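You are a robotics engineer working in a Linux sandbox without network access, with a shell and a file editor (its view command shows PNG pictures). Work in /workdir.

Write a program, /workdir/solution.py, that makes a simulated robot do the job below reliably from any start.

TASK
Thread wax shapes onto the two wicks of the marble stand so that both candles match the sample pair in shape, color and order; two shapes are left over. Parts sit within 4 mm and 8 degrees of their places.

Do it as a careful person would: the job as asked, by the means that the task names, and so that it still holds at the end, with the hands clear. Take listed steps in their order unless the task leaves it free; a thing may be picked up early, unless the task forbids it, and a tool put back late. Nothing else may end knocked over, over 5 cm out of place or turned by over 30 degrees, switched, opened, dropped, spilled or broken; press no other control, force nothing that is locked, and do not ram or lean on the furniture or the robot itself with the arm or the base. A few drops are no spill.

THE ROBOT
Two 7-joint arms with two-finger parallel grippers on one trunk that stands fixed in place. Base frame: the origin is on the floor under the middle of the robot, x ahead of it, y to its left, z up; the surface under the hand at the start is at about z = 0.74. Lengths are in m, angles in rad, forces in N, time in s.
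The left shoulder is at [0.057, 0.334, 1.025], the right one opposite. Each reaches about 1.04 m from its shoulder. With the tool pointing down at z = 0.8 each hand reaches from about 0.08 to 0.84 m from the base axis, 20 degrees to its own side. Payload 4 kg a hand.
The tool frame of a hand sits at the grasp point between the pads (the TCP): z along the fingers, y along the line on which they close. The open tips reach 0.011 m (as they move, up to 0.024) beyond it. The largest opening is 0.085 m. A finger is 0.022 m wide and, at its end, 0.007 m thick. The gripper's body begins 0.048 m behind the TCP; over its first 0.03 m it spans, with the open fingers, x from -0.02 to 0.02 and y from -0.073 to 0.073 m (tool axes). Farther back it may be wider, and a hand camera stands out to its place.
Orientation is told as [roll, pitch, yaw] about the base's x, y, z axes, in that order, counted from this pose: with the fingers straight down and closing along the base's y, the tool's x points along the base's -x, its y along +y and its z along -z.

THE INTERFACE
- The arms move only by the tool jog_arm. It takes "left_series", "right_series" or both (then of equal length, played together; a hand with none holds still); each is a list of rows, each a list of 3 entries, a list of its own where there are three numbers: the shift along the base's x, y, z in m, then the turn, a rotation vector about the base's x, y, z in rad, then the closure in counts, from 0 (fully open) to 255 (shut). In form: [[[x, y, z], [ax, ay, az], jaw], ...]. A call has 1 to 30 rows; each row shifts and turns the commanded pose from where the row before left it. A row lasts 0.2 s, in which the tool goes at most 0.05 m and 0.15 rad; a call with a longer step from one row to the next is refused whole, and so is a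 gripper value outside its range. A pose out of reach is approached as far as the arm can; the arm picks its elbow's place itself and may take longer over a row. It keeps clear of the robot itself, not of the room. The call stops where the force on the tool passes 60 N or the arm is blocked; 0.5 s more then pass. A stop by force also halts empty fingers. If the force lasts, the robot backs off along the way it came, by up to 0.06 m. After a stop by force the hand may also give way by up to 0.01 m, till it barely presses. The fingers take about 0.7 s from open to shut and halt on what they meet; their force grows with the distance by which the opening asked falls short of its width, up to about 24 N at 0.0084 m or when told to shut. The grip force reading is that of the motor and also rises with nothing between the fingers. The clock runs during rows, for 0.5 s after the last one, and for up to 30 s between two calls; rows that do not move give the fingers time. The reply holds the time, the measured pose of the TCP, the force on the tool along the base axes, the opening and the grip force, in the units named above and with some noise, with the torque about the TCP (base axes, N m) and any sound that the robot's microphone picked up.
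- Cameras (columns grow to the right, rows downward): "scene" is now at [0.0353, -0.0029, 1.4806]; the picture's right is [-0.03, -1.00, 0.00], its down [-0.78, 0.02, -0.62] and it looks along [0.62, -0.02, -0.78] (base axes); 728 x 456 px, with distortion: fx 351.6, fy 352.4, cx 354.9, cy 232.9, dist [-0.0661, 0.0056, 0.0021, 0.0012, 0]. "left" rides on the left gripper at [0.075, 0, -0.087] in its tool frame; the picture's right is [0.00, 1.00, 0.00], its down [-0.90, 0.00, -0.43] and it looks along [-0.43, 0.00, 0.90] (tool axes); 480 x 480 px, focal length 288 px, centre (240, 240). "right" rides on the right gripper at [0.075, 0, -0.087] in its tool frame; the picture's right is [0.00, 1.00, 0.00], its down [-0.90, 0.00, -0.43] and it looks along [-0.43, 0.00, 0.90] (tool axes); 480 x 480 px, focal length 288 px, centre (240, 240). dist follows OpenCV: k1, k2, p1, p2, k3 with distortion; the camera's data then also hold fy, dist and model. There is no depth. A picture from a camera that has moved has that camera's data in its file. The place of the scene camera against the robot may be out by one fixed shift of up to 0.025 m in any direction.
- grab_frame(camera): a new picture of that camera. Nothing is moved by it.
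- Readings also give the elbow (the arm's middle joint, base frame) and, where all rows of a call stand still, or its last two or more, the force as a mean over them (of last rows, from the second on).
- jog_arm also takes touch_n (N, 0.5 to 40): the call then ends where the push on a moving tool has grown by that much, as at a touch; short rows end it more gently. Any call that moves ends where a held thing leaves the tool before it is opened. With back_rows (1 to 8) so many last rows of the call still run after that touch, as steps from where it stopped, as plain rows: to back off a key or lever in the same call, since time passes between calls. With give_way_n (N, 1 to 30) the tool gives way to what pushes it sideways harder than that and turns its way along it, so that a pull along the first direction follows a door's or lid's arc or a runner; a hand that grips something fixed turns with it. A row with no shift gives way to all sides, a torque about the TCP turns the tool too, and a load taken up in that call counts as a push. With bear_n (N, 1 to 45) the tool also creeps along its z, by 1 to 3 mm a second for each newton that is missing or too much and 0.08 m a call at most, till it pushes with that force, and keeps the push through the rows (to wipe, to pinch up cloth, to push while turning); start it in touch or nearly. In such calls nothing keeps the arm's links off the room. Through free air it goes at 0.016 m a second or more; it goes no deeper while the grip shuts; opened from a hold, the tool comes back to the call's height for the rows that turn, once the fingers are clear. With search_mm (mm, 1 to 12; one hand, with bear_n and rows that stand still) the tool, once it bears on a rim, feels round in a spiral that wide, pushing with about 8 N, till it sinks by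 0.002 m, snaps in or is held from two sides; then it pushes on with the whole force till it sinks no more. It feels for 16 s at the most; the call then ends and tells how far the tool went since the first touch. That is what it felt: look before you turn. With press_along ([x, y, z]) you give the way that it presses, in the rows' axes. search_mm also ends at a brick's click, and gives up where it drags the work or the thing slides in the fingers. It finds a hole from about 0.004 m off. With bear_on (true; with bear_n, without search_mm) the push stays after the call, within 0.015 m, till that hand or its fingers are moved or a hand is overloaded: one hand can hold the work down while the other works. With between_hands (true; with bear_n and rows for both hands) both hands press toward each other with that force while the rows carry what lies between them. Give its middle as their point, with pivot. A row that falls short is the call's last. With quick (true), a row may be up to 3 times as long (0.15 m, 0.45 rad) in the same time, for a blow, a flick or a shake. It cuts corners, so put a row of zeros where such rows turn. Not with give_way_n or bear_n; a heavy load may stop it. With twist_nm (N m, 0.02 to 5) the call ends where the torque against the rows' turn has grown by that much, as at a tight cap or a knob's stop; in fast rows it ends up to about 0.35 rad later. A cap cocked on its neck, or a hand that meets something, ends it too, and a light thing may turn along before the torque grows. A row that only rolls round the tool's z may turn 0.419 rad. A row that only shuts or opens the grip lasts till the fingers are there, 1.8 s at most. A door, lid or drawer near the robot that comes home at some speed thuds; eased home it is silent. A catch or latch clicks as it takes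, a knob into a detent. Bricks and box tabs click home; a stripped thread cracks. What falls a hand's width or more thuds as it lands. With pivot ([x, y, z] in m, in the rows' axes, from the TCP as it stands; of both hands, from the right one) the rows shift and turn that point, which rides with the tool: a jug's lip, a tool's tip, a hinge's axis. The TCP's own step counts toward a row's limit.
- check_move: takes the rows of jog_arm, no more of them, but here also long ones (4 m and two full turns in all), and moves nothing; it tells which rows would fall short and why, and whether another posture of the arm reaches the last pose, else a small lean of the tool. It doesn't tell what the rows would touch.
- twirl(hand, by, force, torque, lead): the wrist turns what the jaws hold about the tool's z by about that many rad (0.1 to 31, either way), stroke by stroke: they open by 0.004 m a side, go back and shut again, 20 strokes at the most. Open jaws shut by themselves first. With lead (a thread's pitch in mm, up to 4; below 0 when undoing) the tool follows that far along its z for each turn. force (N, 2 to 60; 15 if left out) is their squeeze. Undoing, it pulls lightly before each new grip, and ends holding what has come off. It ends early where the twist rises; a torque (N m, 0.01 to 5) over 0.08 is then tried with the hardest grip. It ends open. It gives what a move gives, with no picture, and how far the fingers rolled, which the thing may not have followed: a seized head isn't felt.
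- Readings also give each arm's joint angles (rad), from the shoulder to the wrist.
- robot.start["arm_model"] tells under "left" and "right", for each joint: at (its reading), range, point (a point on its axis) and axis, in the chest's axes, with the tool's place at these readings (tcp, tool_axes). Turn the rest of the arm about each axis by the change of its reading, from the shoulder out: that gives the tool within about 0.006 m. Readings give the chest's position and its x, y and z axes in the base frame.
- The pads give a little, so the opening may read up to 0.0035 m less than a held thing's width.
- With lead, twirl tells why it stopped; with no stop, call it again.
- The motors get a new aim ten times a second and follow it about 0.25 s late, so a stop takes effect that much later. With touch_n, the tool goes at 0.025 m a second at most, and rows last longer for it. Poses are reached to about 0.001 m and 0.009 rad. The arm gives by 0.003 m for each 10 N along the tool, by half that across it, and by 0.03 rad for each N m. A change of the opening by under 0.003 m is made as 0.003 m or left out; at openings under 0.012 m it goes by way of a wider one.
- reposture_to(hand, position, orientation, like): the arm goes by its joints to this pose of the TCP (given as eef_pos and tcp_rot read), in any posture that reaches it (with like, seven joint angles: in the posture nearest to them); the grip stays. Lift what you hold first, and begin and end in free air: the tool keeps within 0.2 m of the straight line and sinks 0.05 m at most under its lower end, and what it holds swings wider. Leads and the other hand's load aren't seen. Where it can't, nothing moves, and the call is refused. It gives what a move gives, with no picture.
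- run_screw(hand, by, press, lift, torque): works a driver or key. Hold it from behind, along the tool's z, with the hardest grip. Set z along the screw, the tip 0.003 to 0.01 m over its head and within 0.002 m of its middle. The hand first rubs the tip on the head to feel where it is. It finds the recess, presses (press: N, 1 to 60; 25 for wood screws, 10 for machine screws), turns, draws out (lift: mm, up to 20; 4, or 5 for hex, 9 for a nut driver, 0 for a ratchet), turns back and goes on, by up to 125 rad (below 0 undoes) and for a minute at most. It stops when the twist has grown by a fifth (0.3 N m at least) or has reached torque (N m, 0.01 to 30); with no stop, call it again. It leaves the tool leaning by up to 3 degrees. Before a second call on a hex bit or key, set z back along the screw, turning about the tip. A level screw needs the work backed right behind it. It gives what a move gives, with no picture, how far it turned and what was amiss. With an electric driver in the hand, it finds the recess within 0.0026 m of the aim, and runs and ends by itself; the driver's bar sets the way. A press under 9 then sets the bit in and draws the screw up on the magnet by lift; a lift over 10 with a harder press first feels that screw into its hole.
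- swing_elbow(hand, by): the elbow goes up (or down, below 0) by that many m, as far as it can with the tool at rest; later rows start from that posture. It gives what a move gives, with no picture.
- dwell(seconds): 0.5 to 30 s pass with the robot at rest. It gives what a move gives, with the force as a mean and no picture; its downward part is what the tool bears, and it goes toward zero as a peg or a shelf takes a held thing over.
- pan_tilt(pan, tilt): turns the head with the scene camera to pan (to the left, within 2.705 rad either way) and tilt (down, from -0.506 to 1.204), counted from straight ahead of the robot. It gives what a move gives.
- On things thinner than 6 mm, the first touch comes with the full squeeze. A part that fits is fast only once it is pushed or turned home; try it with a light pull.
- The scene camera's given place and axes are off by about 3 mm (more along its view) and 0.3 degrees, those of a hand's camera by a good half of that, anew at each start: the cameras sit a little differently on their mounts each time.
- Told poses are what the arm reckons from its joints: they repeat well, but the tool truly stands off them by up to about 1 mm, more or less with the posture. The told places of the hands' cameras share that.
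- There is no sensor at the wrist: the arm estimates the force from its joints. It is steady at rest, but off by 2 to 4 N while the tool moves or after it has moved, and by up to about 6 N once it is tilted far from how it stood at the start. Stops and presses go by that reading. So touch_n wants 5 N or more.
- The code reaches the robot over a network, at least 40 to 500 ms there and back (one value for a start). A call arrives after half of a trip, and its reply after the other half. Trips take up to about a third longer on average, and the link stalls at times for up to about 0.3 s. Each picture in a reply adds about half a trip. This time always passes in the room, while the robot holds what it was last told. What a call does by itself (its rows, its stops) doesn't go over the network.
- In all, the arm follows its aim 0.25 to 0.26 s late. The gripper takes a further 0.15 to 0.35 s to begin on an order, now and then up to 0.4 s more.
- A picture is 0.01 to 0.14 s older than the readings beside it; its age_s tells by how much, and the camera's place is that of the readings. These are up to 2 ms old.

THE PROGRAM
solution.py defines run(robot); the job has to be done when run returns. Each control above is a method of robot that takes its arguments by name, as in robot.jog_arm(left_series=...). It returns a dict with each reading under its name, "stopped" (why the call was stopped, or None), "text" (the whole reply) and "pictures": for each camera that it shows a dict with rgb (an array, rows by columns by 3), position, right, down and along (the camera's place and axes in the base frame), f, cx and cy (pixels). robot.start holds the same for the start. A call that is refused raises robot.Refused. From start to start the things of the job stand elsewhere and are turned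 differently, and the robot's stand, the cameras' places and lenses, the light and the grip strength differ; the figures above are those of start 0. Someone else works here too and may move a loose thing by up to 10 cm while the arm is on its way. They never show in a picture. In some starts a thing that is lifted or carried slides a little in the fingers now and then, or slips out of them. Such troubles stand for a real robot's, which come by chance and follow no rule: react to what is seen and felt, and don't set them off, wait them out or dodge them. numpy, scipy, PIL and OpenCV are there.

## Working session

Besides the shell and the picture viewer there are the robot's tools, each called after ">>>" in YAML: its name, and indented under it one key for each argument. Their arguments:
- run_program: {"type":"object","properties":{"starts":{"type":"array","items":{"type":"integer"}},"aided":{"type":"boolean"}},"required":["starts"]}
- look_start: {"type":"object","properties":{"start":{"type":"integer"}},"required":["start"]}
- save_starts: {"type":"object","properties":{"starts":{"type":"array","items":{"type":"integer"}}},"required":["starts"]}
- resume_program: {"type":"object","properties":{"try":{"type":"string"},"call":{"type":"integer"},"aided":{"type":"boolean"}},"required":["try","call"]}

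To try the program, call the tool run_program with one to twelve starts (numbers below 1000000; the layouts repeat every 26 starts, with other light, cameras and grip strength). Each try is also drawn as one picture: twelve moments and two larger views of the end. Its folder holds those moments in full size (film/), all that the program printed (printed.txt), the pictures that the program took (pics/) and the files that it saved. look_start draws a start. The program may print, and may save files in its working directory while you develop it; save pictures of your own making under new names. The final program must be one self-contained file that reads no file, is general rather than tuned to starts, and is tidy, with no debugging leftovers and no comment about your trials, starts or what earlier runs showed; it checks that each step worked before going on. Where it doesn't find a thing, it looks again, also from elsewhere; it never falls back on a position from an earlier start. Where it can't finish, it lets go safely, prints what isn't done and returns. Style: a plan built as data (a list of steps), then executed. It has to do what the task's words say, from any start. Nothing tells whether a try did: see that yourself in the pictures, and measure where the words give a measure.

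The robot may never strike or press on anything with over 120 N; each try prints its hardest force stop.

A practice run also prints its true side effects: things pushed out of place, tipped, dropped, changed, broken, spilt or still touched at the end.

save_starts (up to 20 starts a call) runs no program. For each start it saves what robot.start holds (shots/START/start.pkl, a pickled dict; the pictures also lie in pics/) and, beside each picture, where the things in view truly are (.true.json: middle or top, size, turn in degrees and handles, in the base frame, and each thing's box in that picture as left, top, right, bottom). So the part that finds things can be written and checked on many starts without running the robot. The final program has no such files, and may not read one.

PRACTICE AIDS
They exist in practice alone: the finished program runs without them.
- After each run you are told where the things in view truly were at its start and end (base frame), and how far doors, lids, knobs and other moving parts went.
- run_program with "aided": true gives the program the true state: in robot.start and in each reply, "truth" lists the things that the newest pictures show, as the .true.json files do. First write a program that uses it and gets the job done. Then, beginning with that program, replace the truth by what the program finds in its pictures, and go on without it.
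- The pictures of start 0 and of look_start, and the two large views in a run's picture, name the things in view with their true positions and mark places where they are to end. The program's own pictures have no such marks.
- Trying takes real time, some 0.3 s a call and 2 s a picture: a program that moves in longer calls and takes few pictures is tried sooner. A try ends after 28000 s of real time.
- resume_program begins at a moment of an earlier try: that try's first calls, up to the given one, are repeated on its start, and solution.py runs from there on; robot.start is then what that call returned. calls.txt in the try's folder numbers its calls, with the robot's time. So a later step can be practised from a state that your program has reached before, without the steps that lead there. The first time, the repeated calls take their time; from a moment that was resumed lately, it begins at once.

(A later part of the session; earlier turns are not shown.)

```bash
cd /workdir && cat src/p2*.py src/p3*.py
```

```text
# ---------------------------------------------------------------- finding things

EDGE_WEIGHT = 0.1
SWEEP = np.linspace(-0.018, 0.018, 181)  # the offsets at which a wick is looked for
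WAX_COLOURS = tuple(dict.fromkeys(colour for colour, _ in KIT))
GLARE = {"red": ("pink",), "orange": ("brown",), "teal": ("green",)}  # how else a colour may show


def fitted(thing, score, shift, turn=0.0, rise=0.0):
    """Shift, turn and raise a thing to where it scores best; returns it with that score."""
    by, best = climb(lambda by: score(thing.moved(by[:3], by[3])), np.zeros(4), (shift, shift, rise, turn))
    return thing.moved(by[:3], by[3]), best


def fit_shape(shape, score, shift, rise=0.0):
    if shape.lying or not shape.form.sides:
        return fitted(shape, score, shift, 0.08 * shape.lying, rise)
    shape, _ = fitted(shape, score, shift)
    turns = np.linspace(0, shape.form.period, 8, endpoint=False)
    shape = max((shape.moved(0, turn) for turn in turns), key=score)
    return fitted(shape, score, shift / 2, 0.08, rise)


def patches(plan, inner, outer):
    """For each cell how well a patch round it fills the inner kernel and spares the outer one."""
    inside = cv2.filter2D(np.sign(plan), -1, inner / inner.sum(dtype=np.float32))
    return inside - 2 * cv2.filter2D(np.maximum(plan, 0), -1, outer / outer.sum(dtype=np.float32))


def peaks(response, count, least, width, apart=0.03):
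    """The places before the robot where a response is greatest."""
    grid, places = table_grid(TABLE), []
    response = np.where(np.abs(grid[..., 1]) < width, response, -np.inf)
    while len(places) < count and response.max() > least:
        places.append(grid.reshape(-1, 3)[response.argmax()])
        response[np.linalg.norm(grid - places[-1], axis=-1) < apart] = -np.inf
    return places


def wax_votes(view, colour, bases):
    ignored = [base.candle(wick) for base in bases for wick in (0, 1) if base.stacks[wick]]
    ignored += [base.body for base in bases if colour == "white" or base.size == BLOCK]
    return view.votes(colour, GLARE.get(colour, ()), ignored)


def likeness(view, votes, thing):
    """How well a thing matches a picture in colour and in its edges."""
    return view.overlap(votes, thing.body) + EDGE_WEIGHT * view.outline_strength(thing.body)


def find_shapes(views, kinds, bases, plausible):
    """The plausible loose shapes of these kinds that the pictures show, each with its likeness."""
    inner, outer = disc_kernel(0.014 / CELL), disc_kernel(0.044 / CELL)
    outer[3:-3, 3:-3] -= disc_kernel(0.044 / CELL - 3)
    places, fits = [], []
    for view, colour in itertools.product(views, dict.fromkeys(colour for colour, _ in kinds)):
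        votes = wax_votes(view, colour, bases)
        for place in peaks(patches(view.from_above(votes, TABLE + 0.016), inner, outer), 3, 0.0, 0.56):
            place = at_height(place, max([TABLE] + [base.ground(place) for base in bases]))
            places.append(place)
            column = next(i for i, other in enumerate(places) if np.linalg.norm(other - place) < 0.025)
            fits += [((row, column), fit_shape(Shape(*kind, place), partial(likeness, view, votes), 0.004))
                     for row, kind in enumerate(kinds) if kind[0] == colour]
    best = {key: fit for key, fit in sorted(fits, key=lambda entry: entry[1][1]) if plausible(fit[0])}
    gains = np.zeros((len(kinds), len(places)))
    for key, (_, score) in best.items():
        gains[key] = max(0, score - 0.55)
    return [best[key] for key in zip(*linear_sum_assignment(gains, maximize=True)) if gains[key]]


def base_votes(view, size):
    if size == SLAB:
        return view.votes("white", WAX_COLOURS)
    return view.votes("brown", WAX_COLOURS + ("dark",))


def find_bases(views, size):
    """What may be the stand or the sample's block, likeliest first; a yaw may be half a turn off."""
    cells = np.moveaxis(np.mgrid[-32:33, -32:33], 0, -1) * CELL
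    yaws, fits = np.radians(np.arange(0, 180, 10)), []
    beyond = [(np.abs(cells @ about_z(yaw)[:2, :2]) - np.array(size[:2]) / 2).max(-1) for yaw in yaws]
    for view in views:
        votes = base_votes(view, size)
        plan, score = view.from_above(votes, TABLE + 0.7 * size[2]), partial(likeness, view, votes)
        response = np.max([patches(plan, b < 0, (b > 0.008) & (b < 0.024)) for b in beyond], axis=0)
        fits += [fitted(max((Base(size, place, yaw) for yaw in yaws), key=score), score, 0.008, 0.1)
                 for place in peaks(response, 3, -0.4, 0.42, apart=0.08)]
    bases = []
    for base, best in sorted(fits, key=lambda fit: -fit[1]):
        if best > 0.5 and all(np.linalg.norm(base.position - b.position) > 0.06 for b in bases):
            bases.append(base)
    return bases


def refit_base(views, base):
    """A base, placed by hand camera pictures; None if they don't show it near its place."""
    votes = [base_votes(view, base.size) for view in views]
    base, best = fitted(base, lambda b: np.mean([view.overlap(v, b.body)
                                                 for view, v in zip(views, votes)]), 0.008, 0.08)
    if best < 0.55:
        return None
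    return fitted(base, lambda b: sum(view.outline_strength(b.body) for view in views), 0.001, 0.015)[0]


def has_left(view, stand):
    """Whether a picture shows bare wood over much of the place where the stand should be."""
    inside, _ = view.zones(base_votes(view, SLAB), stand.body)
    return np.sum(inside == WOOD) > 0.2 * np.sum(inside != UNSURE) + 0.01 * inside.size


def find_displays(views, bases):
    """Columns for the large pale things behind the work, taken to be as tall as a standing leaflet."""
    ignored, grid = [base.body for base in bases], table_grid(TABLE)
    plans = [np.sign(view.from_above(view.votes("white", ("dark", "brown"), ignored), TABLE))
             for view in views]
    pale = cv2.morphologyEx(np.uint8(sum(plans) > 0), cv2.MORPH_OPEN, np.ones((5, 5), np.uint8))
    patch, count = ndimage.label(pale)
    areas = np.bincount(patch.ravel(), minlength=count + 1) * CELL ** 2
    floor = np.isin(patch, patch[grid[..., 0] < 0.58])
    display = (patch > 0) & (areas[patch] > 0.008) & ~floor
    return [(x, y, 0.006, TABLE + 0.27) for x, y, _ in grid[::3, ::3][display[::3, ::3]]]


# ---------------------------------------------------------------- measuring from close by

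def bore_darkness(view, shape):
    """How much darker than round it the picture is where a shape's bore would open, 0 to 1."""
    top = shape.form.height
    brightness = view.rgb.max(-1)
    bore, around = (np.median(ndimage.map_coordinates(brightness, view.project(shape.place(ring)).T[::-1]))
                    for ring in (circle(0.001, top), circle(0.0055, top)))
    return 1 - bore / (around + 1)


def sharpness(view, shape):
    """How well a shape's outline and bore match a picture from close above."""
    return 3 * view.outline_strength(shape.body) + bore_darkness(view, shape)


def fit_close(view, shape):
    return fit_shape(shape, partial(sharpness, view), 0.001)[0]


def has_its_form(view, shape):
    """Whether a shape fits its outline better than each form that looks different from above."""
    rivals = [fit_close(view, replace(shape, form=form)) for form in {form for _, form in KIT}
              if form.sides != shape.form.sides or abs(form.radius - shape.form.radius) > 0.002]
    return max([shape] + rivals, key=lambda other: view.outline_strength(other.body)) is shape


def examine(view, shape, bases):
    """How a loose shape stands or lies, from a picture above it; None if it isn't near its place."""
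    votes = wax_votes(view, shape.colour, bases)
    expected = shape.tipped(0, shape.yaw)
    tinted, match = fit_shape(expected, partial(likeness, view, votes), 0.003)
    upright = max((fit_close(view, start) for start in (tinted, expected)), key=partial(sharpness, view))
    if bore_darkness(view, upright) > 0.5 and (match > 0.8 or match > 0.25 and has_its_form(view, upright)):
        return upright

    def score(other):
        return likeness(view, votes, other) + 0.3 * bore_darkness(view, other)
    tipped = [fitted(upright.tipped(angle, yaw), score, 0.003, 0.15)[0]
              for angle in shape.form.rests for yaw in np.radians(np.arange(0, 360, 30))]
    best = max([upright] + tipped, key=score)
    return fit_close(view, best) if likeness(view, votes, best) > 0.65 else None


def fit_threaded(view, shape):
    """A shape on a wick, with its height and turn as a picture shows them; None if it isn't there."""
    votes = view.votes(shape.colour, GLARE.get(shape.colour, ()))
    votes[view.full.any(0) & (votes != MATCH)] = UNSURE

    def share(other):
        inside, _ = view.zones(votes, other.body)
        return np.sum(inside == MATCH) / max(np.sum(inside != UNSURE), inside.size / 6)
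    seen, _ = fit_shape(shape, lambda s: share(s) + view.outline_strength(s.body), 0.0, rise=0.003)
    if share(seen) < 0.68 or view.outline_strength(seen.body) < 0.1:
        return None
    hangs = seen.bottom > shape.bottom + 0.012  # less than that can't be told from above
    return seen if hangs else replace(seen, position=shape.position)


def fit_beneath(view, shape):
    """A shape on a wick, turned to fit the rim of it that shows under the next one."""
    votes = view.votes(shape.colour, GLARE.get(shape.colour, ()))

    def score(other):
        return view.outline_strength(other.body) + 3 * np.sign(view.zones(votes, other.body)[0]).mean()
    turns = np.linspace(0, shape.form.period, 6, endpoint=False)
    return max((fitted(shape.moved(0, turn), score, 0.0008, 0.06)[0] for turn in turns), key=score)


def bore_strength(view, shape):
    """How well the edges of a held shape's bore, seen from above, lie on edges of the picture."""
    height, sunk = shape.form.height, COUNTERSINK - BORE
    rim, mouth, end = (view.project(shape.place(circle(radius, z))) for radius, z in
                       ((COUNTERSINK, height), (BORE, height - sunk), (BORE, sunk)))

    def within(loop, other):
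        radius = np.linalg.norm(other - other.mean(0), axis=1).mean()
        return np.clip(radius + 1 - np.linalg.norm(loop - other.mean(0), axis=1), 0, 1)
    opening = np.r_[view.loop_strength(end) * within(end, mouth),
                    view.loop_strength(mouth) * within(mouth, end)]
    seen = within(end, mouth).sum() + within(mouth, end).sum()
    return view.loop_strength(rim).mean() + opening.sum() / max(seen, len(end))


def fit_held(view, shape, pose):
    """Where a shape sits between the fingers; it can slide, and lean about their closing line."""
    def moved(by):
        return replace(shape, position=shape.position + by[:3], yaw=shape.yaw + by[3],
                       lean=shape.lean + by[4] * pose.axes[:, 1])

    def score(by):
        return 3 * view.outline_strength(moved(by).body) + bore_strength(view, moved(by))
    steps = (0.001, 0.001, 0.002, 0.03 * bool(shape.form.sides), 0.04)
    starts = [(0, 0, -0.03 * abs(lean), 0, lean) for lean in (0, -0.1, 0.1, -0.3, 0.3)]
    by, best = max((climb(score, start, steps) for start in starts), key=lambda fit: fit[1])
    return moved(by), best


def wick_profile(view, wick, low, high):
    """How clearly something as thin as a wick stands out, for offsets across the line of sight."""
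    across = np.cross(UP, wick - view.position)
    across /= np.linalg.norm(across)
    line = np.linspace(at_height(wick, low), at_height(wick, high), int((high - low) / 0.002) + 2)
    pixels = view.project(line + SWEEP[:, None, None] * across).astype(np.float32)
    hidden = 1.0 - cv2.remap((~view.covered).astype(np.float32), pixels, None, cv2.INTER_NEAREST)
    logs = np.log(cv2.remap(view.rgb, pixels, None, cv2.INTER_CUBIC).clip(0) + 0.15 * view.rgb.mean() + 1)
    strip = ndimage.gaussian_filter1d(6 * logs - 5 * logs.mean(-1, keepdims=True), 1.5, axis=1)

    def mean(values, middle, half):
        band = np.abs(SWEEP - middle) < half + 1e-6
        return ndimage.correlate1d(values, band / band.sum(), axis=0, mode="nearest")

    def spread(about, *band):
        return (mean(strip ** 2, *band) - 2 * about * mean(strip, *band) + about ** 2).mean(-1).clip(0)
    flanks = [(side * (WICK_RADIUS + 0.0011), 0.0006) for side in (-1, 1)]
    beside = [mean(strip, *flank) for flank in flanks]
    signal = np.sqrt(np.minimum(*(spread(ground, 0, WICK_RADIUS + 0.0001) for ground in beside)))
    noise = (np.sqrt(sum(spread(ground, *flank) for ground, flank in zip(beside, flanks)))
             + np.sqrt(np.square(beside[0] - beside[1]).mean(-1)) / 2)
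    return across, ((signal - noise) / (signal + noise + 0.03) * (1 - mean(hidden, 0, 0.003))).mean(1)


def measure_wick(views, stand, wick, top=None):
    """Where a wick's tip is, from pictures taken from its sides; None if they don't show it."""
    tip = stand.tip(wick)
    top = top or tip[2]
    low = max(stand.seat(wick)[2] + 0.002, top - 0.09)
    sightings = []
    for view in views:
        across, profile = wick_profile(view, tip, low, top - 0.003)
        profile[np.abs(SWEEP) > 0.015] = 0
        if profile.max() > 0.05:
            sightings.append((across[:2], SWEEP[profile.argmax()]))
    if len(sightings) < 2:
        return None
    shift, _, _, (_, crossing) = np.linalg.lstsq(*zip(*sightings), rcond=None)
    return tip + (*shift, 0) if crossing > 0.2 else None


def measure_stand(views, stand):
    """The stand, placed by its wicks and turned by which is the taller; None if that doesn't show."""
    stand = refit_base(views, stand)
    tips = [stand and measure_wick(views, stand, wick, stand.tip(0)[2]) for wick in (0, 1)]
    if any(tip is None for tip in tips):
        return None
    low, high = stand.tip(0)[2] + 0.003, stand.tip(1)[2] - 0.003
    tall = [np.mean([wick_profile(view, tip, low, high)[1][np.abs(SWEEP) < 0.0011].max()
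                     for view in views]) for tip in tips]
    if abs(tall[1] - tall[0]) < 0.15:
        return None
    along = (tips[1] - tips[0]) * np.sign(tall[1] - tall[0])
    return replace(stand, position=at_height(np.mean(tips, axis=0), TABLE), yaw=direction_of(along))


# ---------------------------------------------------------------- reading the sample

def stack_score(view, shapes):
    """The picture's area that has the colours of shapes stacked bottom up, less that which hasn't."""
    drawn = np.zeros(view.size, np.uint8)
    for number, shape in enumerate(shapes, 1):
        cv2.fillConvexPoly(drawn, np.round(view.hull(shape.body) * 8).astype(np.int32), number, shift=3)
    known = np.flatnonzero((drawn > 0) & ~view.covered)
    numbers = drawn.flat[known]
    hits = sum(view.colours[shape.colour].flat[known[numbers == number]].sum()
               for number, shape in enumerate(shapes, 1))
    return hits - 0.7 * (known.size - hits)


def likely_stacks(views, block, wick):
    """What may be on one of the sample's wicks, with scores. Flat sides are square or cornerwise."""
    parts = [(colour, form, turn) for colour, form in KIT
             for turn in ((0, form.period / 2) if form.sides else (0,))]

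    def scored(stack):
        shapes = replace(block, stacks=(stack, stack)).shapes(wick)
        return sum(stack_score(view, shapes) for view in views), stack

    def takes(stack, part):
        return (all(form is not CONE and (colour, form) != part[:2] for colour, form, _ in stack)
                and sum(form.height for _, form, _ in stack + [part]) < max(WICK_LENGTHS))
    found, beam = [], [(0, [])]
    while beam:
        grown = [scored(stack + [part]) for _, stack in beam for part in parts if takes(stack, part)]
        beam = sorted(grown, key=lambda entry: -entry[0])[:10]
        found += beam
    return found


def read_sample(views, block):
    """The sample with its stacks, the taller on wick 1; None if the pictures don't bear them out."""
    def score(base):
        return sum(stack_score(view, base.shapes(wick)) for view in views for wick in (0, 1))
    for _ in range(2):
        pairs = itertools.product(*(likely_stacks(views, block, wick) for wick in (0, 1)))
        pairs = [(a + b, (one, other)) for (a, one), (b, other) in pairs
                 if not {part[:2] for part in one} & {part[:2] for part in other}]
        stacks = max(pairs, key=lambda pair: pair[0])[1]
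        block, best = fitted(replace(block, stacks=stacks), score, 0.003, 0.03)
    area = sum(np.sum(view.mask(*(shape.body for shape in block.shapes(wick))))
               for view in views for wick in (0, 1))
    if sum(map(len, stacks)) != len(KIT) - LEFT_OVER or best < 0.4 * area:
        return None
    if block.seat(0)[2] > block.seat(1)[2]:
        return replace(block, yaw=block.yaw + np.pi, stacks=stacks[::-1])
    return block


# ---------------------------------------------------------------- the hand and its reach

SIDES = {"left": 1, "right": -1}
SHOULDERS = {side: np.array([0.057, 0.334 * sign, 1.025]) for side, sign in SIDES.items()}
FINGERS_DOWN = np.diag([-1.0, 1.0, -1.0])
CAMERA = np.array([0.075, 0.0, -0.087])  # in the tool frame
WRIST = 0.3095          # behind the TCP
OPEN = 0.085
PLAY = 0.016            # by which the jaws open wider than a shape
SQUEEZE = 0.005         # by which they are told to shut further
TILT = np.radians(38)   # puts the hand's camera straight above the lowest corner of the fingers
AHEAD = 0.005           # of the TCP lies that corner, and with it the bore of a held shape
HOLD = 0.0265           # height of the TCP over the foot of a held shape
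CARRY = TABLE + 0.07    # heights of the TCP: with a shape, low over the other shapes,
SIGHT = TABLE + 0.21    # with a shape, above the wicks,
CRUISE = TABLE + 0.23   # empty,
SURVEY = TABLE + 0.32   # and above all that is on the table


@dataclass(frozen=True)
class Pose:
    """The fingers lean by the tilt from straight down toward the heading; the camera is on top."""
    position: np.ndarray
    heading: float
    tilt: float = TILT

    @property
    def axes(self):
        s, c = np.sin(self.tilt), np.cos(self.tilt)
        return about_z(self.heading) @ np.array([[c, 0, s], [0, -1, 0], [s, 0, -c]])

    def at(self, z):
        return replace(self, position=at_height(self.position, z))

    def shifted(self, ahead=0.0, left=0.0, up=0.0):
        return replace(self, position=self.position + about_z(self.heading) @ (ahead, left, up))


@dataclass(frozen=True)
class Grip:
    """A shape between the fingers of a hand, as both stand at one moment."""
    side: str
    pose: Pose
    shape: Shape

    @property
    def width(self):
        return np.ptp(self.shape.body @ self.pose.axes[:, 1])

    @property
    def regular(self):
        """Whether the shape can be threaded from this grip: upright, at the usual tilt, by its flats."""
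        return (not self.shape.lying and abs(self.pose.tilt - TILT) < 0.05
                and self.width < self.shape.form.width + 0.002)

    @property
    def upright_tilt(self):
        """The tilt of the hand at which the shape would be upright."""
        return self.pose.tilt - self.shape.lean @ self.pose.axes[:, 1]

    @property
    def open_hand(self):
        """The spheres of the hand, with the jaws as they come to the shape and leave it."""
        return hand_spheres(self.pose, self.width + PLAY)

    @property
    def spheres(self):
        """Those of the open hand, and a ring of them for the shape."""
        ring = circle(self.shape.column[2] - 0.005, self.shape.bottom + 0.005, 8)
        ring = np.c_[ring + at_height(self.shape.position, 0), np.full(8, 0.005)]
        return np.vstack([self.open_hand, ring])

    def carried_to(self, pose):
        shape, rotation = self.shape, pose.axes @ self.pose.axes.T
        half, turn = UP * shape.form.height / 2, pose.heading - self.pose.heading
        middle = rotation @ (shape.position + half - self.pose.position) + pose.position
        lean = cv2.Rodrigues(rotation @ cv2.Rodrigues(shape.lean)[0] @ about_z(-turn))[0].ravel()
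        return Grip(self.side, pose, replace(shape, position=middle - half, yaw=shape.yaw + turn, lean=lean))

    def aimed_at(self, point, heading, tilt=TILT):
        """The grip, carried so that the lower mouth of the shape's bore is at a point."""
        mouth = self.carried_to(Pose(np.zeros(3), heading, tilt)).shape.place(np.zeros(3))
        return self.carried_to(Pose(point - mouth, heading, tilt))


def finger_reach(opening):
    """How far the finger tips lie beyond the TCP; they swing on links as the jaws shut."""
    return np.sqrt(0.0571 ** 2 - (opening / 2 - 0.0049) ** 2) - 0.032


def hand_covers(pose, opening):
    """The parts of the gripper that its camera sees, as convex bodies."""
    half, tip = opening / 2, finger_reach(opening)
    pad = [(x, half + y, z) for x in (-0.011, 0.011) for y in (0, 0.009) for z in (tip, tip - 0.04)]
    links = [(x, half + y, tip + z) for x in (-0.012, 0.016)
             for y, z in ((0.004, -0.03), (0.004, -0.075), (0.012, -0.02), (0.028, -0.036),
                          (0.05, -0.068), (0.05, -0.08))]
    palm = [(x, y, z) for x in (-0.04, 0.04) for y in (-0.06, 0.06) for z in (-0.076, -0.08)]
    palm += [(x, y, -0.048) for x in (-0.018, 0.018) for y in (-0.06, 0.06)]
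    fingers = [np.array(part) * (1, side, 1) for part in (pad, links) for side in (1, -1)]
    return [part @ pose.axes.T + pose.position for part in fingers + [np.array(palm)]]


def hand_spheres(pose, opening):
    """Fingers, links, camera and wrist as rows of x, y, z and radius."""
    half, tip = opening / 2, finger_reach(opening)
    joints = np.array([(half + 0.002, tip - 0.005, 0.005), (half + 0.004, tip - 0.036, 0.006),
                       (half + 0.025, tip - 0.051, 0.007), (0.062, -0.08, 0.008),
                       (0.03, -0.085, 0.008)])
    finger = np.vstack([np.linspace(a, b, 5) for a, b in itertools.pairwise(joints)])
    spheres = [(x, side * y, z, r) for y, z, r in finger for x in (-0.006, 0.006) for side in (1, -1)]
    spheres += [(0, y, -0.068, 0.02) for y in (-0.02, 0, 0.02)] + [(0, 0, -0.112, 0.04)]
    spheres += [(0, 0, -z, 0.048) for z in np.linspace(0.16, WRIST, 7)]
    spheres = np.array(spheres + [(*CAMERA, 0.02)])
    return np.c_[spheres[:, :3] @ pose.axes.T + pose.position, spheres[:, 3]]


def gaps(spheres, columns):
    """How far each sphere is beside and above each column (x, y, radius, top)."""
    columns, radii = np.asarray(columns), spheres[:, 3:]
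    return (cdist(spheres[:, :2], columns[:, :2]) - columns[:, 2] - radii,
            spheres[:, 2:3] - radii - columns[:, 3])


def clearance(spheres, columns):
    return np.maximum(*gaps(spheres, columns)).min()


def lift_needed(spheres, columns, margin):
    beside, above = gaps(spheres, columns)
    return max(0.0, np.where(beside < margin, margin - above, 0).max())


def tightness(spheres, columns):
    """The cost of coming close to things; inf if there is no room."""
    room = clearance(spheres, columns)
    return np.inf if room < 0.002 else (max(0, 0.012 - room) / 0.005) ** 2


def bearing(side, point):
    return direction_of(point - SHOULDERS[side])


def facing(side, base):
    """The heading square to a base's long side, as far as an arm can turn to it."""
    straight = bearing(side, base.position)
    return straight + np.clip(wrap(base.yaw + np.pi / 2 - straight, np.pi), -0.8, 0.8)


def strain(side, pose):
    """How awkward it is for an arm to come down to a pose; inf if that is out of its reach."""
    turn = abs(wrap(pose.heading - bearing(side, pose.position))) if pose.tilt > 0.1 else 0
    descent = max(0, CRUISE - pose.position[2]) if pose.tilt > 0.5 else 0.1
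    wrist = pose.position - WRIST * pose.axes[:, 2] - SHOULDERS[side]
    near, far = np.linalg.norm(wrist), np.linalg.norm(wrist + UP * descent)
    if near < 0.27 or far > 0.725 or turn > np.radians(115):
        return np.inf
    return (max(0, 0.36 - near) / 0.05) ** 2 + (max(0, far - 0.66) / 0.04) ** 2 + (turn / 1.2) ** 2
```

```bash
cd /workdir && cat src/p4*.py src/p5*.py
```

```text
class Failure(Exception):
    """The job can't go on."""


class Setback(Exception):
    """An attempt didn't work and may be made anew."""


class Hand:
    """One arm with its gripper and its camera."""
    REST_POSTURE = [-0.4, 0.35, 0.0, 1.5, -0.4, 0.7, 0.7]

    def __init__(self, robot, side):
        self.robot, self.side, self.jaw = robot, side, 0
        self.rest = Pose(np.array([0.62, 0.5 * SIDES[side], SURVEY + 0.05]), 0.0)
        self.camera_error = np.zeros(3)  # in the tool frame
        self.note(robot.start)

    def note(self, reply):
        """Keep the readings of a reply; returns why its call was stopped, or None."""
        self.position = np.array(reply[f"{self.side}_eef_pos"])
        self.axes = Rotation.from_euler("xyz", reply[f"{self.side}_tcp_rot"]).as_matrix() @ FINGERS_DOWN
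        self.opening = reply[f"{self.side}_grip_width"]
        self.holding = reply[f"{self.side}_grasp_force"] > 5
        return reply["stopped"]

    @property
    def pose(self):
        heading = np.arctan2(self.axes[0, 1], -self.axes[1, 1])
        tilt = np.arctan2(self.axes[:, 2] @ heading_vector(heading), -self.axes[2, 2])
        return Pose(self.position, heading, tilt)

    def numbers(self, pose):
        """A pose as five numbers, with the heading so that it never turns by way of the shoulder."""
        straight = bearing(self.side, pose.position)
        return np.array([*pose.position, straight + wrap(pose.heading - straight), pose.tilt])

    def way(self, poses, stride=0.025, turn=0.1):
        """The poses, a short step apart, that lead from where the hand is through those given."""
        steps = []
        for a, b in itertools.pairwise(map(self.numbers, [self.pose, *poses])):
            count = int(max(np.linalg.norm((b - a)[:3]) / stride, np.hypot(*(b - a)[3:]) / turn)) + 1
            steps += [Pose(p[:3], *p[3:]) for p in np.linspace(a, b, count + 1)[1:]]
        return steps

    def rows(self, way):
        places = [(self.position, self.axes)] + [(pose.position, pose.axes) for pose in way]
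        return [[(q - p).tolist(), Rotation.from_matrix(b @ a.T).as_rotvec().tolist(), self.jaw]
                for (p, a), (q, b) in itertools.pairwise(places)]

    def still(self, count):
        return [[[0, 0, 0], [0, 0, 0], self.jaw]] * count

    def play(self, rows, **options):
        """Run the rows; returns why they were stopped, or None."""
        for start in range(0, len(rows), 30):
            series = {f"{self.side}_series": rows[start:start + 30]}
            stopped = self.note(self.robot.jog_arm(**series, **options))
            if stopped:
                return stopped
        return None

    def reaches(self, *poses):
        rows = self.rows(self.way(poses, stride=0.4, turn=0.7))
        return "fall short" not in self.robot.check_move(**{f"{self.side}_series": rows})["text"]

    def go(self, *poses):
        stopped = self.play(self.rows(self.way(poses)) + self.still(2))
        if stopped:
            raise Setback(stopped)

    def align(self, pose):
        """Go to a pose and work off what the arm falls short of it."""
        for _ in range(4):
            self.go(pose)
            if distance(self.position, pose.position) < 0.0004:
                break
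        if np.linalg.norm(self.position - pose.position) > 0.003:
            raise Setback(f"the {self.side} hand doesn't reach its place")

    def move_to_height(self, z, stride=0.025, **options):
        """Go straight up or down; returns why that was stopped, or None."""
        count = int(abs(z - self.position[2]) / stride) + 1
        row = [[0, 0, (z - self.position[2]) / count], [0, 0, 0], self.jaw]
        return self.play([row] * count, **options)

    def rise_to(self, z):
        if z > self.position[2]:
            self.move_to_height(z)

    def feel_down_to(self, z):
        return self.move_to_height(z, stride=0.005, touch_n=8)

    def set_opening(self, width):
        """The jaws take this opening along with the next move."""
        self.jaw = int(np.clip(round(255 * (1 - width / OPEN)), 0, 255))

    def move_jaws(self, width):
        self.set_opening(width)
        self.play(self.still(3))

    def look(self, *covers):
        picture = self.robot.grab_frame(camera=self.side)["pictures"][self.side]
        picture = {**picture, "position": picture["position"] - self.axes @ self.camera_error}
        return View(picture, hand_covers(self.pose, self.opening) + list(covers))

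    def park(self):
        """Go out of the way, into a posture that leaves all joints room to turn."""
        self.rise_to(self.rest.position[2])
        orientation = Rotation.from_matrix(self.rest.axes @ FINGERS_DOWN).as_euler("xyz")
        try:
            self.note(self.robot.reposture_to(hand=self.side, position=self.rest.position.tolist(),
                                              orientation=orientation.tolist(), like=self.REST_POSTURE))
        except self.robot.Refused:
            self.go(self.rest)


# ---------------------------------------------------------------- planning

ALL_ROUND = np.radians(np.arange(0, 360, 10))
DETOUR = 10  # the cost of putting a shape down to take it anew
TABLE_COLUMN = (0.0, 0.0, 2.0, TABLE)


@dataclass(frozen=True)
class Step:
    """Thread a shape onto a wick, over that of an earlier step, turned by an angle against the stand."""
    wick: int
    beneath: "Step | None"
    colour: str
    form: Form
    turn: float

    def __str__(self):
        return f"{self.colour} {self.form.name} on the {('short', 'tall')[self.wick]} wick"

    @property
    def kind(self):
        return self.colour, self.form

    @property
    def below(self):
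        """The stack that it goes on."""
        step = self.beneath
        return step.below + [(*step.kind, step.turn)] if step else []

    @property
    def height(self):
        return sum(form.height for _, form, _ in self.below)

    def goal(self, stand):
        return Shape(*self.kind, stand.foot(self.wick) + UP * self.height, stand.yaw + self.turn)

    def twist(self, shape, stand):
        """By how much a shape is turned from how the step wants it."""
        return wrap(shape.yaw - stand.yaw - self.turn, self.form.period) if self.form.sides else 0.0

    def is_met(self, shape, stand, degrees):
        hangs = shape.bottom > self.goal(stand).bottom + 0.004
        return not hangs and abs(self.twist(shape, stand)) < np.radians(degrees)


def make_plan(sample):
    """The steps by their heights, so that neither candle gets in the way of work on the other."""
    steps = []
    for wick, stack in enumerate(sample.stacks):
        for level, part in enumerate(stack):
            steps.append(Step(wick, steps[-1] if level else None, *part))
    return sorted(steps, key=lambda step: step.height)


def grip_styles(shape):
    """The ways to take a shape: extra cost, headings, tilt, and how far the bore is ahead of the TCP."""
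    form = shape.form
    if shape.lying:
        return [(0, [shape.yaw], tilt, 0.0) for tilt in (0.0, 0.17)]
    around = shape.yaw + np.radians(np.arange(0, 360, 15))
    steep = [(1, around, tilt, 0.0) for tilt in (0.0, 0.17, 0.35)]
    if not form.sides:
        return [(0, ALL_ROUND, TILT, AHEAD)] + steep
    flats = shape.yaw + np.pi / 2 + form.period * np.arange(form.sides)
    return [(0, flats, TILT, AHEAD), (1.5, flats, TILT, -AHEAD), (1, around, TILT, AHEAD)] + steep


@dataclass
class Scene:
    """What is known of the table."""
    stand: Base = None
    sample: Base = None
    displays: list = field(default_factory=list)
    loose: dict = field(default_factory=dict)   # shapes by their kinds
    places: list = field(default_factory=list)  # where shapes stood at first
    failed: list = field(default_factory=list)  # grips that led to a setback
    missed: list = field(default_factory=list)  # (side, shape) where a close look didn't show it

    @property
    def bases(self):
        return [base for base in (self.stand, self.sample) if base]

    @property
    def kinds(self):
        """The kinds that aren't threaded."""
        threaded = [part[:2] for stack in self.stand.stacks for part in stack]
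        return [kind for kind in KIT if kind not in threaded]

    def columns(self, without=None):
        columns = [shape.column for kind, shape in self.loose.items() if kind != without]
        return columns + [column for base in self.bases for column in base.columns()] + self.displays

    def on_wick(self, shape):
        return any(distance(shape.position, self.stand.foot(wick)) < 0.015 for wick in (0, 1))

    def misses(self, shape):
        """The hands that have looked in vain for a shape at its place, once for each look."""
        return [side for side, other in self.missed
                if other.kind == shape.kind and distance(other.position, shape.position) < 0.02]

    def note(self, views, wanted=()):
        """Take over the shapes that pictures show clearly, and the wanted ones if at all."""
        def plausible(shape):
            return not self.on_wick(shape) and len(self.misses(shape)) < 2
        for kind in wanted:
            self.loose.pop(kind, None)
        for shape, score in find_shapes(views, self.kinds, self.bases, plausible):
            if score > 0.8 or shape.kind in wanted:
                self.loose[shape.kind] = shape

    def release(self, grip, step, tolerance=0.015):
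        """The best way to seat a held shape on its wick: the cost and the grip at that moment."""
        goal, headings = step.goal(self.stand), ALL_ROUND
        if step.form.sides:  # it would turn if it slid far down the wick by itself
            turns = goal.yaw - grip.shape.yaw + step.form.period * np.arange(step.form.sides)
            headings, tolerance = grip.pose.heading + turns, min(tolerance, 0.004)
        others = np.array(self.sample.columns() + self.displays)

        def cost(seated):
            return (strain(grip.side, seated.pose) + tightness(seated.open_hand, others)
                    + self.hold_back(seated, step) / tolerance)
        seated = min((grip.aimed_at(goal.position, heading) for heading in headings), key=cost)
        return cost(seated), seated

    def hold_back(self, seated, step):
        """How far above its seat a shape has to be let go, for the hand to keep clear of the wicks."""
        columns = self.stand.wick_columns() + [shape.column for shape in self.stand.shapes(1 - step.wick)]
        return lift_needed(seated.open_hand, columns, 0.005)

    def seat_height(self, grip, step):
        """How low the TCP can go with a grip round a wick."""
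        seated = grip.carried_to(grip.pose.at(step.goal(self.stand).bottom + HOLD + 0.0015))
        return seated.pose.position[2] + self.hold_back(seated, step)

    def regrip(self, shape, step):
        """The best grip for a shape that is on its wick."""
        pose = Pose(shape.position + UP * HOLD, shape.yaw + np.pi / 2).shifted(-AHEAD)
        options = [self.release(Grip(side, pose, shape), step, 0.002) for side in SIDES]
        _, seated = min(options, key=lambda option: option[0])
        return seated.aimed_at(shape.position, seated.pose.heading + step.twist(shape, self.stand))

    def grips(self, shape, step):
        """The grips that can take a shape for a step, best first."""
        columns, options = np.array(self.columns(without=shape.kind)), []
        waist = at_height(shape.place(UP * shape.form.waist), shape.bottom + HOLD)

        def cost(grip):
            reach = strain(grip.side, grip.pose) + abs((waist - SHOULDERS[grip.side])[1])
            failures = sum(other.side == grip.side and other.shape.kind == shape.kind
                           and distance(other.pose.position, grip.pose.position) < 0.004
                           for other in self.failed)
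            askew = (grip.width - shape.form.width) / 0.01
            return reach if reach == np.inf else reach + tightness(grip.open_hand, columns) + failures + askew
        for side, (extra, headings, tilt, ahead) in itertools.product(SIDES, grip_styles(shape)):
            grip = min((Grip(side, Pose(waist, heading, tilt).shifted(-ahead), shape)
                        for heading in headings), key=cost)
            onward = self.release(grip, step)[0] if grip.regular else np.inf
            doubt = 5 * self.misses(shape).count(side)
            options.append((cost(grip) + extra + doubt + (onward if onward < np.inf else DETOUR), grip))
        return [grip for total, grip in sorted(options, key=lambda option: option[0]) if total < np.inf]

    def free_spot(self, grip):
        """The grip as it puts its shape down, as upright as can be, where it is easily taken anew."""
        columns, options = np.array(self.columns(without=grip.shape.kind)), []
        tilt = np.clip(grip.upright_tilt, 0, np.radians(75))
        for a, b in itertools.combinations_with_replacement(self.places, 2):
            spot = (a + b) / 2
            cost = 5 * distance(spot, grip.pose.position)
            cost += max(0, 0.04 - clearance(np.array([[*spot, 0.026]]), columns)) / 0.005
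            headings = bearing(grip.side, spot) + np.array([-0.7, 0, 0.7])
            for pose in (Pose(spot + UP * HOLD, heading) for heading in headings):
                cost += min(2, tightness(hand_spheres(pose, OPEN), columns))
            for heading in headings:
                down = grip.aimed_at(spot, heading, tilt)
                lift = lift_needed(down.spheres, [TABLE_COLUMN], 0.001)
                down = grip.carried_to(down.pose.shifted(up=lift))
                options.append((cost + strain(grip.side, down.pose) + tightness(down.spheres, columns), down))
        return min(options, key=lambda option: option[0])[1]
```

```bash
cd /workdir && cat src/p6*.py; cat sab_lay.py dev_wrap.py devlog.py
```

```text
# ---------------------------------------------------------------- the job

ATTEMPTS = 10
# Rounds of places (x, y toward a hand's own side) from which the table is looked at.
SURVEY_ROUNDS = (((0.55, 0.44), (0.55, 0.15)),
                 ((0.47, 0.30), (0.47, 0.03), (0.68, 0.03), (0.68, 0.30)))


class Job:
    """Works with one hand at a time, while the other one is parked."""

    def __init__(self, robot):
        self.hands = {side: Hand(robot, side) for side in SIDES}
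        self.hand = self.hands["left"]
        self.scene = Scene()
        self.grip = None  # the last one made
        self.met = {}     # for each step whose shape is on its wick, whether it was seen to sit right

    @property
    def held(self):
        """The grip as it is now; None if the hand is empty."""
        return self.grip.carried_to(self.hand.pose) if self.grip and self.hand.holding else None

    # ------------------------------------------------------------ getting about

    def use(self, side):
        if side != self.hand.side:
            self.hand.park()
            self.hand = self.hands[side]
        return self.hand

    def in_turn(self):
        """Both hands, one after the other."""
        return map(self.use, sorted(SIDES, key=lambda side: side != self.hand.side))

    def travel(self, goal):
        """Go to a pose, or over it, rising on the way as far as the things on the table call for."""
        hand, held = self.hand, self.held
        if not held:
            hand.set_opening(OPEN)
        way = [hand.pose, *hand.way([goal])]
        columns = np.array(self.scene.columns(without=held and held.shape.kind) + [TABLE_COLUMN])
        spheres = [held.carried_to(pose).spheres if held else hand_spheres(pose, OPEN) for pose in way]
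        lifts = ndimage.maximum_filter1d([lift_needed(s, columns, 0.025) for s in spheres], 3)
        hand.go(*(pose.shifted(up=lift) for pose, lift in zip(way, lifts)))

    def look_from(self, pose):
        self.travel(pose)
        return self.hand.look(*([self.held.shape.body] if self.held else []))

    # ------------------------------------------------------------ getting to know the table

    def survey(self, places):
        views = []
        for hand in self.in_turn():
            hand.rise_to(SURVEY)
            views += [self.look_from(Pose(np.array([x, y * SIDES[hand.side], SURVEY]), 0.0))
                      for x, y in places]
        return views

    def look_around(self):
        """Find the stand, the sample, the loose shapes and what else is in the way."""
        scene, views = self.scene, []
        for hand in self.hands.values():
            hand.park()
        for places in SURVEY_ROUNDS:
            views += self.survey(places)
            slabs, blocks = find_bases(views, SLAB), find_bases(views, BLOCK)
            scene.displays = find_displays(views, slabs[:1] + blocks[:1])
            scene.stand = scene.stand or next(filter(None, map(self.view_stand, slabs[:3])), None)
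            scene.sample = scene.sample or next(filter(None, map(self.view_sample, blocks[:3])), None)
            if scene.stand and scene.sample:
                break
        else:
            raise Failure(f"the {'sample' if scene.stand else 'stand'} can't be made out")
        scene.note(views, wanted=KIT)
        scene.places = [shape.position for shape in scene.loose.values()]
        for hand in self.in_turn():
            self.calibrate(hand)

    def view_stand(self, slab):
        """The stand, measured at about the place of a slab; None if it isn't there."""
        for aside in (0, 0.3, -0.3, 0):
            heading = facing(self.hand.side, slab) + aside
            pose = Pose(at_height(slab.position, CRUISE), heading, np.radians(45))
            views = [self.look_from(pose.shifted(-0.11, left)) for left in (0.05, -0.05)]
            stand = measure_stand(views, slab)
            if stand:
                return stand
            near = [b for b in find_bases(views[-1:], SLAB) if distance(b.position, slab.position) < 0.13]
            if near:
                slab = slab.moved(near[0].position - slab.position, wrap(near[0].yaw - slab.yaw, np.pi))
        return None

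    def find_stand_anew(self):
        self.hand.rise_to(CRUISE)
        stand = self.view_stand(self.scene.stand)
        if not stand:
            raise Failure("the stand can't be made out any more")
        self.scene.stand = stand

    def view_sample(self, block):
        """The sample, read from the front of a block; None if it isn't there."""
        hand = self.use(min(SIDES, key=lambda side: distance(block.position, SHOULDERS[side])))
        for aside in (0, 0.3, -0.3):
            pose = Pose(at_height(block.position, CRUISE), facing(hand.side, block) + aside, np.radians(68))
            views = [self.look_from(pose.shifted(-0.17))]
            placed_block = refit_base(views, block)
            sample = placed_block and read_sample(views, placed_block)
            if sample:
                return sample
        return None

    def calibrate(self, hand):
        """Find how far a hand's camera is off its told place, from one shape seen at two headings."""
        def poses(shape):
            return [Pose(at_height(shape.position, SIGHT), bearing(hand.side, shape.position) + turn)
                    for turn in (-0.8, 0.8)]

        def cost(shape):
            return distance(shape.position, hand.rest.position) + sum(
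                strain(hand.side, pose) + tightness(hand_spheres(pose, OPEN), self.scene.columns())
                for pose in poses(shape))
        for shape in sorted(self.scene.loose.values(), key=cost)[:3]:
            one, other = (examine(self.look_from(pose), shape, self.scene.bases) for pose in poses(shape))
            if one and other:
                turns = np.subtract(*(about_z(pose.heading) for pose in poses(shape)))
                error = np.linalg.lstsq(turns, one.position - other.position, rcond=None)[0]
                if np.linalg.norm(error) < 0.007:
                    hand.camera_error = error @ Pose(error, 0.0).axes
                    return

    def search(self, kind):
        """The loose shape of a kind, looked for anew if its place isn't known; None if it's nowhere."""
        for places in SURVEY_ROUNDS:
            if kind not in self.scene.loose:
                self.scene.note(self.survey(places), wanted=[kind])
        return self.scene.loose.get(kind)

    # ------------------------------------------------------------ picking up and putting down

    def choose_grip(self, shape, step):
        for grip in self.scene.grips(shape, step):
            hand, poses = self.use(grip.side), [grip.pose.shifted(up=0.1), grip.pose]
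            cost, seated = self.scene.release(grip, step)
            if grip.regular and cost < np.inf:
                poses += [seated.pose.at(SIGHT), seated.pose]
            if hand.reaches(*poses):
                return grip
            hand.park()
            if hand.reaches(*poses):
                return grip
        raise Failure(f"there is no room to take the {shape}")

    def approach(self, step):
        """Bring a hand over a step's shape; returns the grip for it, or None if the shape is nowhere."""
        scene = self.scene
        for _ in range(ATTEMPTS):
            shape = self.search(step.kind)
            if not shape:
                return None
            view = self.look_from(self.choose_grip(shape, step).pose.at(CRUISE))
            if has_left(view, scene.stand):
                self.find_stand_anew()
            scene.note([view], wanted=[step.kind])
            likeliest = scene.loose.pop(step.kind, shape)
            near = distance(likeliest.position, shape.position) < 0.03
            seen = examine(view, likeliest if near else shape, scene.bases)
            if seen:
                scene.loose[step.kind] = seen
                return self.choose_grip(seen, step)
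            scene.missed.append((self.hand.side, shape))
            if not near:
                scene.loose[step.kind] = likeliest
        return None

    def close_on(self, grip, height):
        """Go down round a shape and shut the fingers on it."""
        hand = self.hand
        if not hand.feel_down_to(height):
            hand.move_jaws(grip.shape.form.width - SQUEEZE)
            if hand.holding and hand.opening < grip.width + 0.004:
                return
            hand.move_jaws(grip.width + PLAY)
        self.scene.failed.append(grip)
        raise Setback("the fingers didn't get it")

    def pick(self, grip):
        """Take a shape as planned, after a look from close by."""
        hand, planned = self.hand, grip.shape
        self.travel(grip.pose.at(CRUISE))
        hand.set_opening(grip.width + PLAY)
        hand.go(grip.pose.shifted(up=0.055))
        seen = examine(hand.look(), planned, self.scene.bases)
        if not seen or seen.lying != planned.lying or distance(seen.position, planned.position) > 0.005:
            raise Setback("it isn't as it was")
        shift = seen.position - planned.position
        pose = replace(grip.pose, position=grip.pose.position + shift)
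        hand.align(pose.shifted(up=0.045))
        self.close_on(grip, pose.position[2])
        self.grip = Grip(hand.side, hand.pose, fit_close(hand.look(), planned.moved(shift)))
        hand.go(hand.pose.at(CARRY))

    def set_down(self):
        hand, down = self.hand, self.scene.free_spot(self.held)
        self.travel(down.pose.at(CARRY))
        hand.feel_down_to(down.pose.position[2])
        hand.move_jaws(hand.opening + PLAY)
        hand.rise_to(CARRY + 0.05)

    # ------------------------------------------------------------ threading

    def carry(self, step):
        """Bring the held shape near its wick, low over the table as far as can be, and raise it."""
        seated = self.scene.release(self.held, step)[1].pose
        near = next(pose for pose in self.hand.way([seated]) if distance(pose.position, seated.position) < 0.13)
        self.travel(near.at(CARRY))
        self.travel(near.at(SIGHT))

    def sight_wick(self, step):
        """Measure a wick with the camera of the hand that holds its shape; False if it doesn't show."""
        stand, seated, views = self.scene.stand, self.scene.release(self.held, step)[1], []
        for back, left in ((0.08, 0.055), (0.08, -0.055), (0.11, -0.04), (0.11, 0.04)):
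            views.append(self.look_from(seated.pose.at(SIGHT).shifted(-back, left)))
            if has_left(views[-1], stand):
                break
            tip = measure_wick(views, stand, step.wick)
            if tip is not None:
                self.scene.stand = stand.moved(tip - stand.tip(step.wick))
                return True
        return False

    def line_up(self, step):
        """Bring the held shape's bore just above its wick; False if the stand has gone from under it."""
        hand, stand, taken = self.hand, self.scene.stand, self.grip
        aim = stand.tip(step.wick) + UP * 0.012
        over = taken.aimed_at(aim, self.scene.release(taken, step)[1].pose.heading).pose
        self.travel(over.at(SIGHT))
        for _ in range(3):
            hand.align(over)
            view = hand.look()
            shape, score = fit_held(view, taken.carried_to(hand.pose).shape, hand.pose)
            if has_left(view, stand):
                return False
            self.grip = Grip(hand.side, hand.pose, shape)
            if score < 0.6 or abs(self.grip.upright_tilt - TILT) > np.radians(6.5):
                raise Setback("it has slid in the fingers")
            over = self.grip.aimed_at(aim, hand.pose.heading - step.twist(shape, stand)).pose
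            if distance(over.position, hand.position) < 0.002:
                break
        hand.align(over)
        return True

    def let_go(self):
        self.hand.move_jaws(self.grip.width + PLAY)
        self.hand.rise_to(CRUISE)

    def thread(self, step):
        """Bring the held shape to its wick and guide it down."""
        if not self.grip.regular or self.scene.release(self.grip, step)[0] == np.inf:
            raise Setback("it has to be put down and taken anew")
        self.carry(step)
        for _ in range(3):
            if not (self.sight_wick(step) and self.line_up(step)):
                self.find_stand_anew()
                continue
            self.hand.feel_down_to(self.scene.seat_height(self.grip.carried_to(self.hand.pose), step))
            if not self.held or self.held.shape.bottom < self.scene.stand.tip(step.wick)[2] - 0.015:
                return self.let_go()
            self.hand.rise_to(SIGHT)
        raise Setback("it doesn't go onto the wick")

    def fetch(self, step):
        grip = self.approach(step)
        if not grip:
            raise Failure(f"the {step.colour} {step.form.name} is nowhere to be seen")
        self.pick(grip)
        self.thread(step)
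        del self.scene.loose[step.kind]

    # ------------------------------------------------------------ checking and mending

    def find_threaded(self, step):
        """The shape of a step as it sits on its wick; None if it isn't there."""
        for aside in (0, 0.4, -0.4):
            goal = step.goal(self.scene.stand)
            straight = bearing(self.hand.side, goal.position)
            heading = straight + np.clip(wrap(self.hand.pose.heading - straight) + aside, -0.8, 0.8)
            view = self.look_from(Pose(at_height(goal.position, CRUISE), heading).shifted(-0.12))
            shape = fit_threaded(view, goal)
            if shape:
                return shape
            if has_left(view, self.scene.stand):
                self.find_stand_anew()
        return None

    def inspect(self, step):
        """Note how a step's shape and the one beneath it sit; returns the shape if it's on the wick."""
        shape, stand = self.find_threaded(step), self.scene.stand
        stand.stacks[step.wick][:] = step.below
        self.met.pop(step, None)
        if shape:
            self.scene.loose.pop(step.kind, None)
            stand.stacks[step.wick].append((*step.kind, step.turn))
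            self.met[step] = step.is_met(shape, stand, degrees=4.5)
        if shape and step.beneath and step.beneath.form.sides:
            lower = fit_beneath(self.hand.look(shape.body), step.beneath.goal(stand))
            self.met[step.beneath] = step.beneath.is_met(lower, stand, degrees=6.5)
        return shape

    def retake(self, shape, step):
        """Grip a shape that is on its wick."""
        grip = self.scene.regrip(shape, step)
        height = max(grip.pose.position[2], self.scene.seat_height(grip, step))
        if height > grip.pose.position[2] + shape.form.height - 0.008:
            raise Setback("the fingers can't get at it on the wick")
        hand = self.use(grip.side)
        self.travel(grip.pose.at(CRUISE))
        hand.set_opening(grip.width + PLAY)
        hand.align(grip.pose.at(SIGHT))
        self.close_on(grip, height)
        self.grip = Grip(hand.side, hand.pose, shape)
        self.scene.stand.stacks[step.wick].pop()

    def square_up(self, shape, step):
        """Put right a shape that is twisted or hangs on its wick."""
        print(f"{step}: squaring it up")
        self.retake(shape, step)
        grip = self.grip.aimed_at(shape.position, self.grip.pose.heading - step.twist(shape, self.scene.stand))
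        lowest = self.scene.seat_height(grip, step)
        self.hand.align(grip.pose.at(max(lowest, grip.pose.position[2] + 0.002)))
        self.hand.feel_down_to(lowest)
        self.let_go()

    def take_off(self, shape, step):
        """Put a shape from its wick back on the table."""
        print(f"{step}: taking it off, as the shape beneath has turned")
        self.retake(shape, step)
        self.recover(step)

    # ------------------------------------------------------------ one step

    def free_hand(self):
        """Put down what the hand may hold, and raise it."""
        if self.held:
            if self.scene.on_wick(self.held.shape):
                self.hand.rise_to(SIGHT)
            self.set_down()
        self.hand.rise_to(CRUISE)

    def recover(self, step):
        """Empty the hand and see where a step's shape is now."""
        for _ in range(3):
            with suppress(Setback):
                self.free_hand()
                above = Pose(self.hand.position, bearing(self.hand.side, self.hand.position))
                return self.scene.note([self.look_from(above)], wanted=[step.kind])
        raise Failure(f"the {self.hand.side} hand is stuck")

    def do(self, step):
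        """Work at a step until its shape, and the one beneath it, are seen to sit right."""
        for attempt in range(ATTEMPTS):
            try:
                shape = self.inspect(step) if attempt or step in self.met else None
                if not shape:
                    self.fetch(step)
                elif not self.met.get(step.beneath, True) and attempt < ATTEMPTS / 2:
                    self.take_off(shape, step)
                    if not self.inspect(step):
                        self.do(step.beneath)
                elif not self.met[step]:
                    self.square_up(shape, step)
                else:
                    return
            except Setback as setback:
                print(f"{step}: trying again ({setback})")
                self.recover(step)
        if not self.inspect(step):
            raise Failure(f"{ATTEMPTS} attempts came to nothing")

    def withdraw(self):
        with suppress(Setback):
            self.free_hand()
            self.hand.park()


def run(robot):
    job, plan = Job(robot), []
    try:
        job.look_around()
        plan = make_plan(job.scene.sample)
        for step in plan:
            job.do(step)
    except (Failure, Setback, robot.Refused) as trouble:
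        print(f"Stopped: {trouble}.")
    job.withdraw()
    undone = [str(step) for step in plan if not job.met.get(step)] if plan else ["both candles"]
    print(f"Not done: {', '.join(undone)}." if undone else "Both candles match the sample pair.")

# development only: lay shapes on their sides before their steps
_do=Job.do;_seen=set()
def do(self,step):
    if step not in _seen and step.form in(CUBE,CONE,BALL):
        _seen.add(step);hand=None
        try:
            shape=self.search(step.kind);g=self.approach(step);s=g.shape
            cols=np.array(self.scene.columns(without=s.kind))
            heads=s.yaw+np.pi/2+(s.form.period*np.arange(s.form.sides) if s.form.sides else ALL_ROUND)
            G=[Grip(g.side,Pose(s.position+UP*HOLD,h,np.radians(72)).shifted(-.008,0,.003),s) for h in heads]
            g2=min(G,key=lambda q:strain(q.side,q.pose)+tightness(q.open_hand,cols))
            if strain(g2.side,g2.pose)+tightness(g2.open_hand,cols)<np.inf and lift_needed(g2.open_hand,[TABLE_COLUMN],0.001)<.001: g=g2
            self.pick(g);hand=self.hand
            down=self.grip.carried_to(Pose(g.pose.position,g.pose.heading,g.pose.tilt-np.radians(72 if g is g2 else 58)))
            down=down.carried_to(down.pose.shifted(up=lift_needed(down.spheres,[TABLE_COLUMN],0.002)))
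            hand.go(down.pose.at(CARRY));hand.feel_down_to(down.pose.position[2]);hand.move_jaws(hand.opening+PLAY);hand.rise_to(CRUISE)
            t=[t for t in self.hand.robot.grab_frame(camera=hand.side)['truth'] if t['name']==f'{step.colour} wax {step.form.name}']
            print('laid',step,[(x['centre'],x['tilt']) for x in t])
        except Setback as e:
            print('sabotage failed',e);self.recover(step)
    _do(self,step)
Job.do=do


import sys; sys.path.insert(0,'/workdir')
from devlog import Proxy
_run=run
def run(robot):
    R=Proxy(robot)
    try: _run(R)
    finally: R.save()
"""logging proxy for development runs"""
import pickle,sys,numpy as np
class Proxy:
    def __init__(s,robot):
        s._r=robot; s.start=robot.start; s.Refused=robot.Refused; s.log=[]; s.calls=[]; s.last=robot.start; s.n=0; s.tag=None; s.truth=robot.start.get('truth'); s.info={}
    def __getattr__(s,name):
        f=getattr(s._r,name)
        def call(**k):
            fr=sys._getframe(1);st=[]
            while fr and len(st)<12:
                st.append(fr.f_code.co_name)
                if fr.f_code.co_name=='do' and st.count('do')==1:
                    q=fr.f_locals['step'];j=fr.f_locals['self'];s.info=dict(colour=q.colour,form=q.form.name,wick=q.wick,count=[len(x) for x in j.scene.stand.stacks],stand=(*j.scene.stand.position,j.scene.stand.yaw),err=j.hand.camera_error.copy())
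                fr=fr.f_back
            st=[x for x in st if x not in('look_from','<genexpr>','<listcomp>')]
            try: r=f(**k)
            except s.Refused as e:
                s.calls.append((s.n,name,st,'REFUSED '+str(e),None));raise
            s.n+=1
            if name=='grab_frame':
                s.truth=r.get('truth')
                s.log.append(dict(n=s.n,tag=s.tag or st[1],stack=st,cam=k['camera'],pic=r['pictures'][k['camera']],truth=s.truth,last={a:b for a,b in s.last.items() if a not in('pictures','truth')},info=dict(s.info)))
            else:
                if 'left_eef_pos' in r: s.last=r
                s.calls.append((s.n,name,st,r['text'],{a:b for a,b in k.items()}))
            return r
        return call
    def save(s): pickle.dump((s.log,s.calls),open('log2.pkl','wb'))
```

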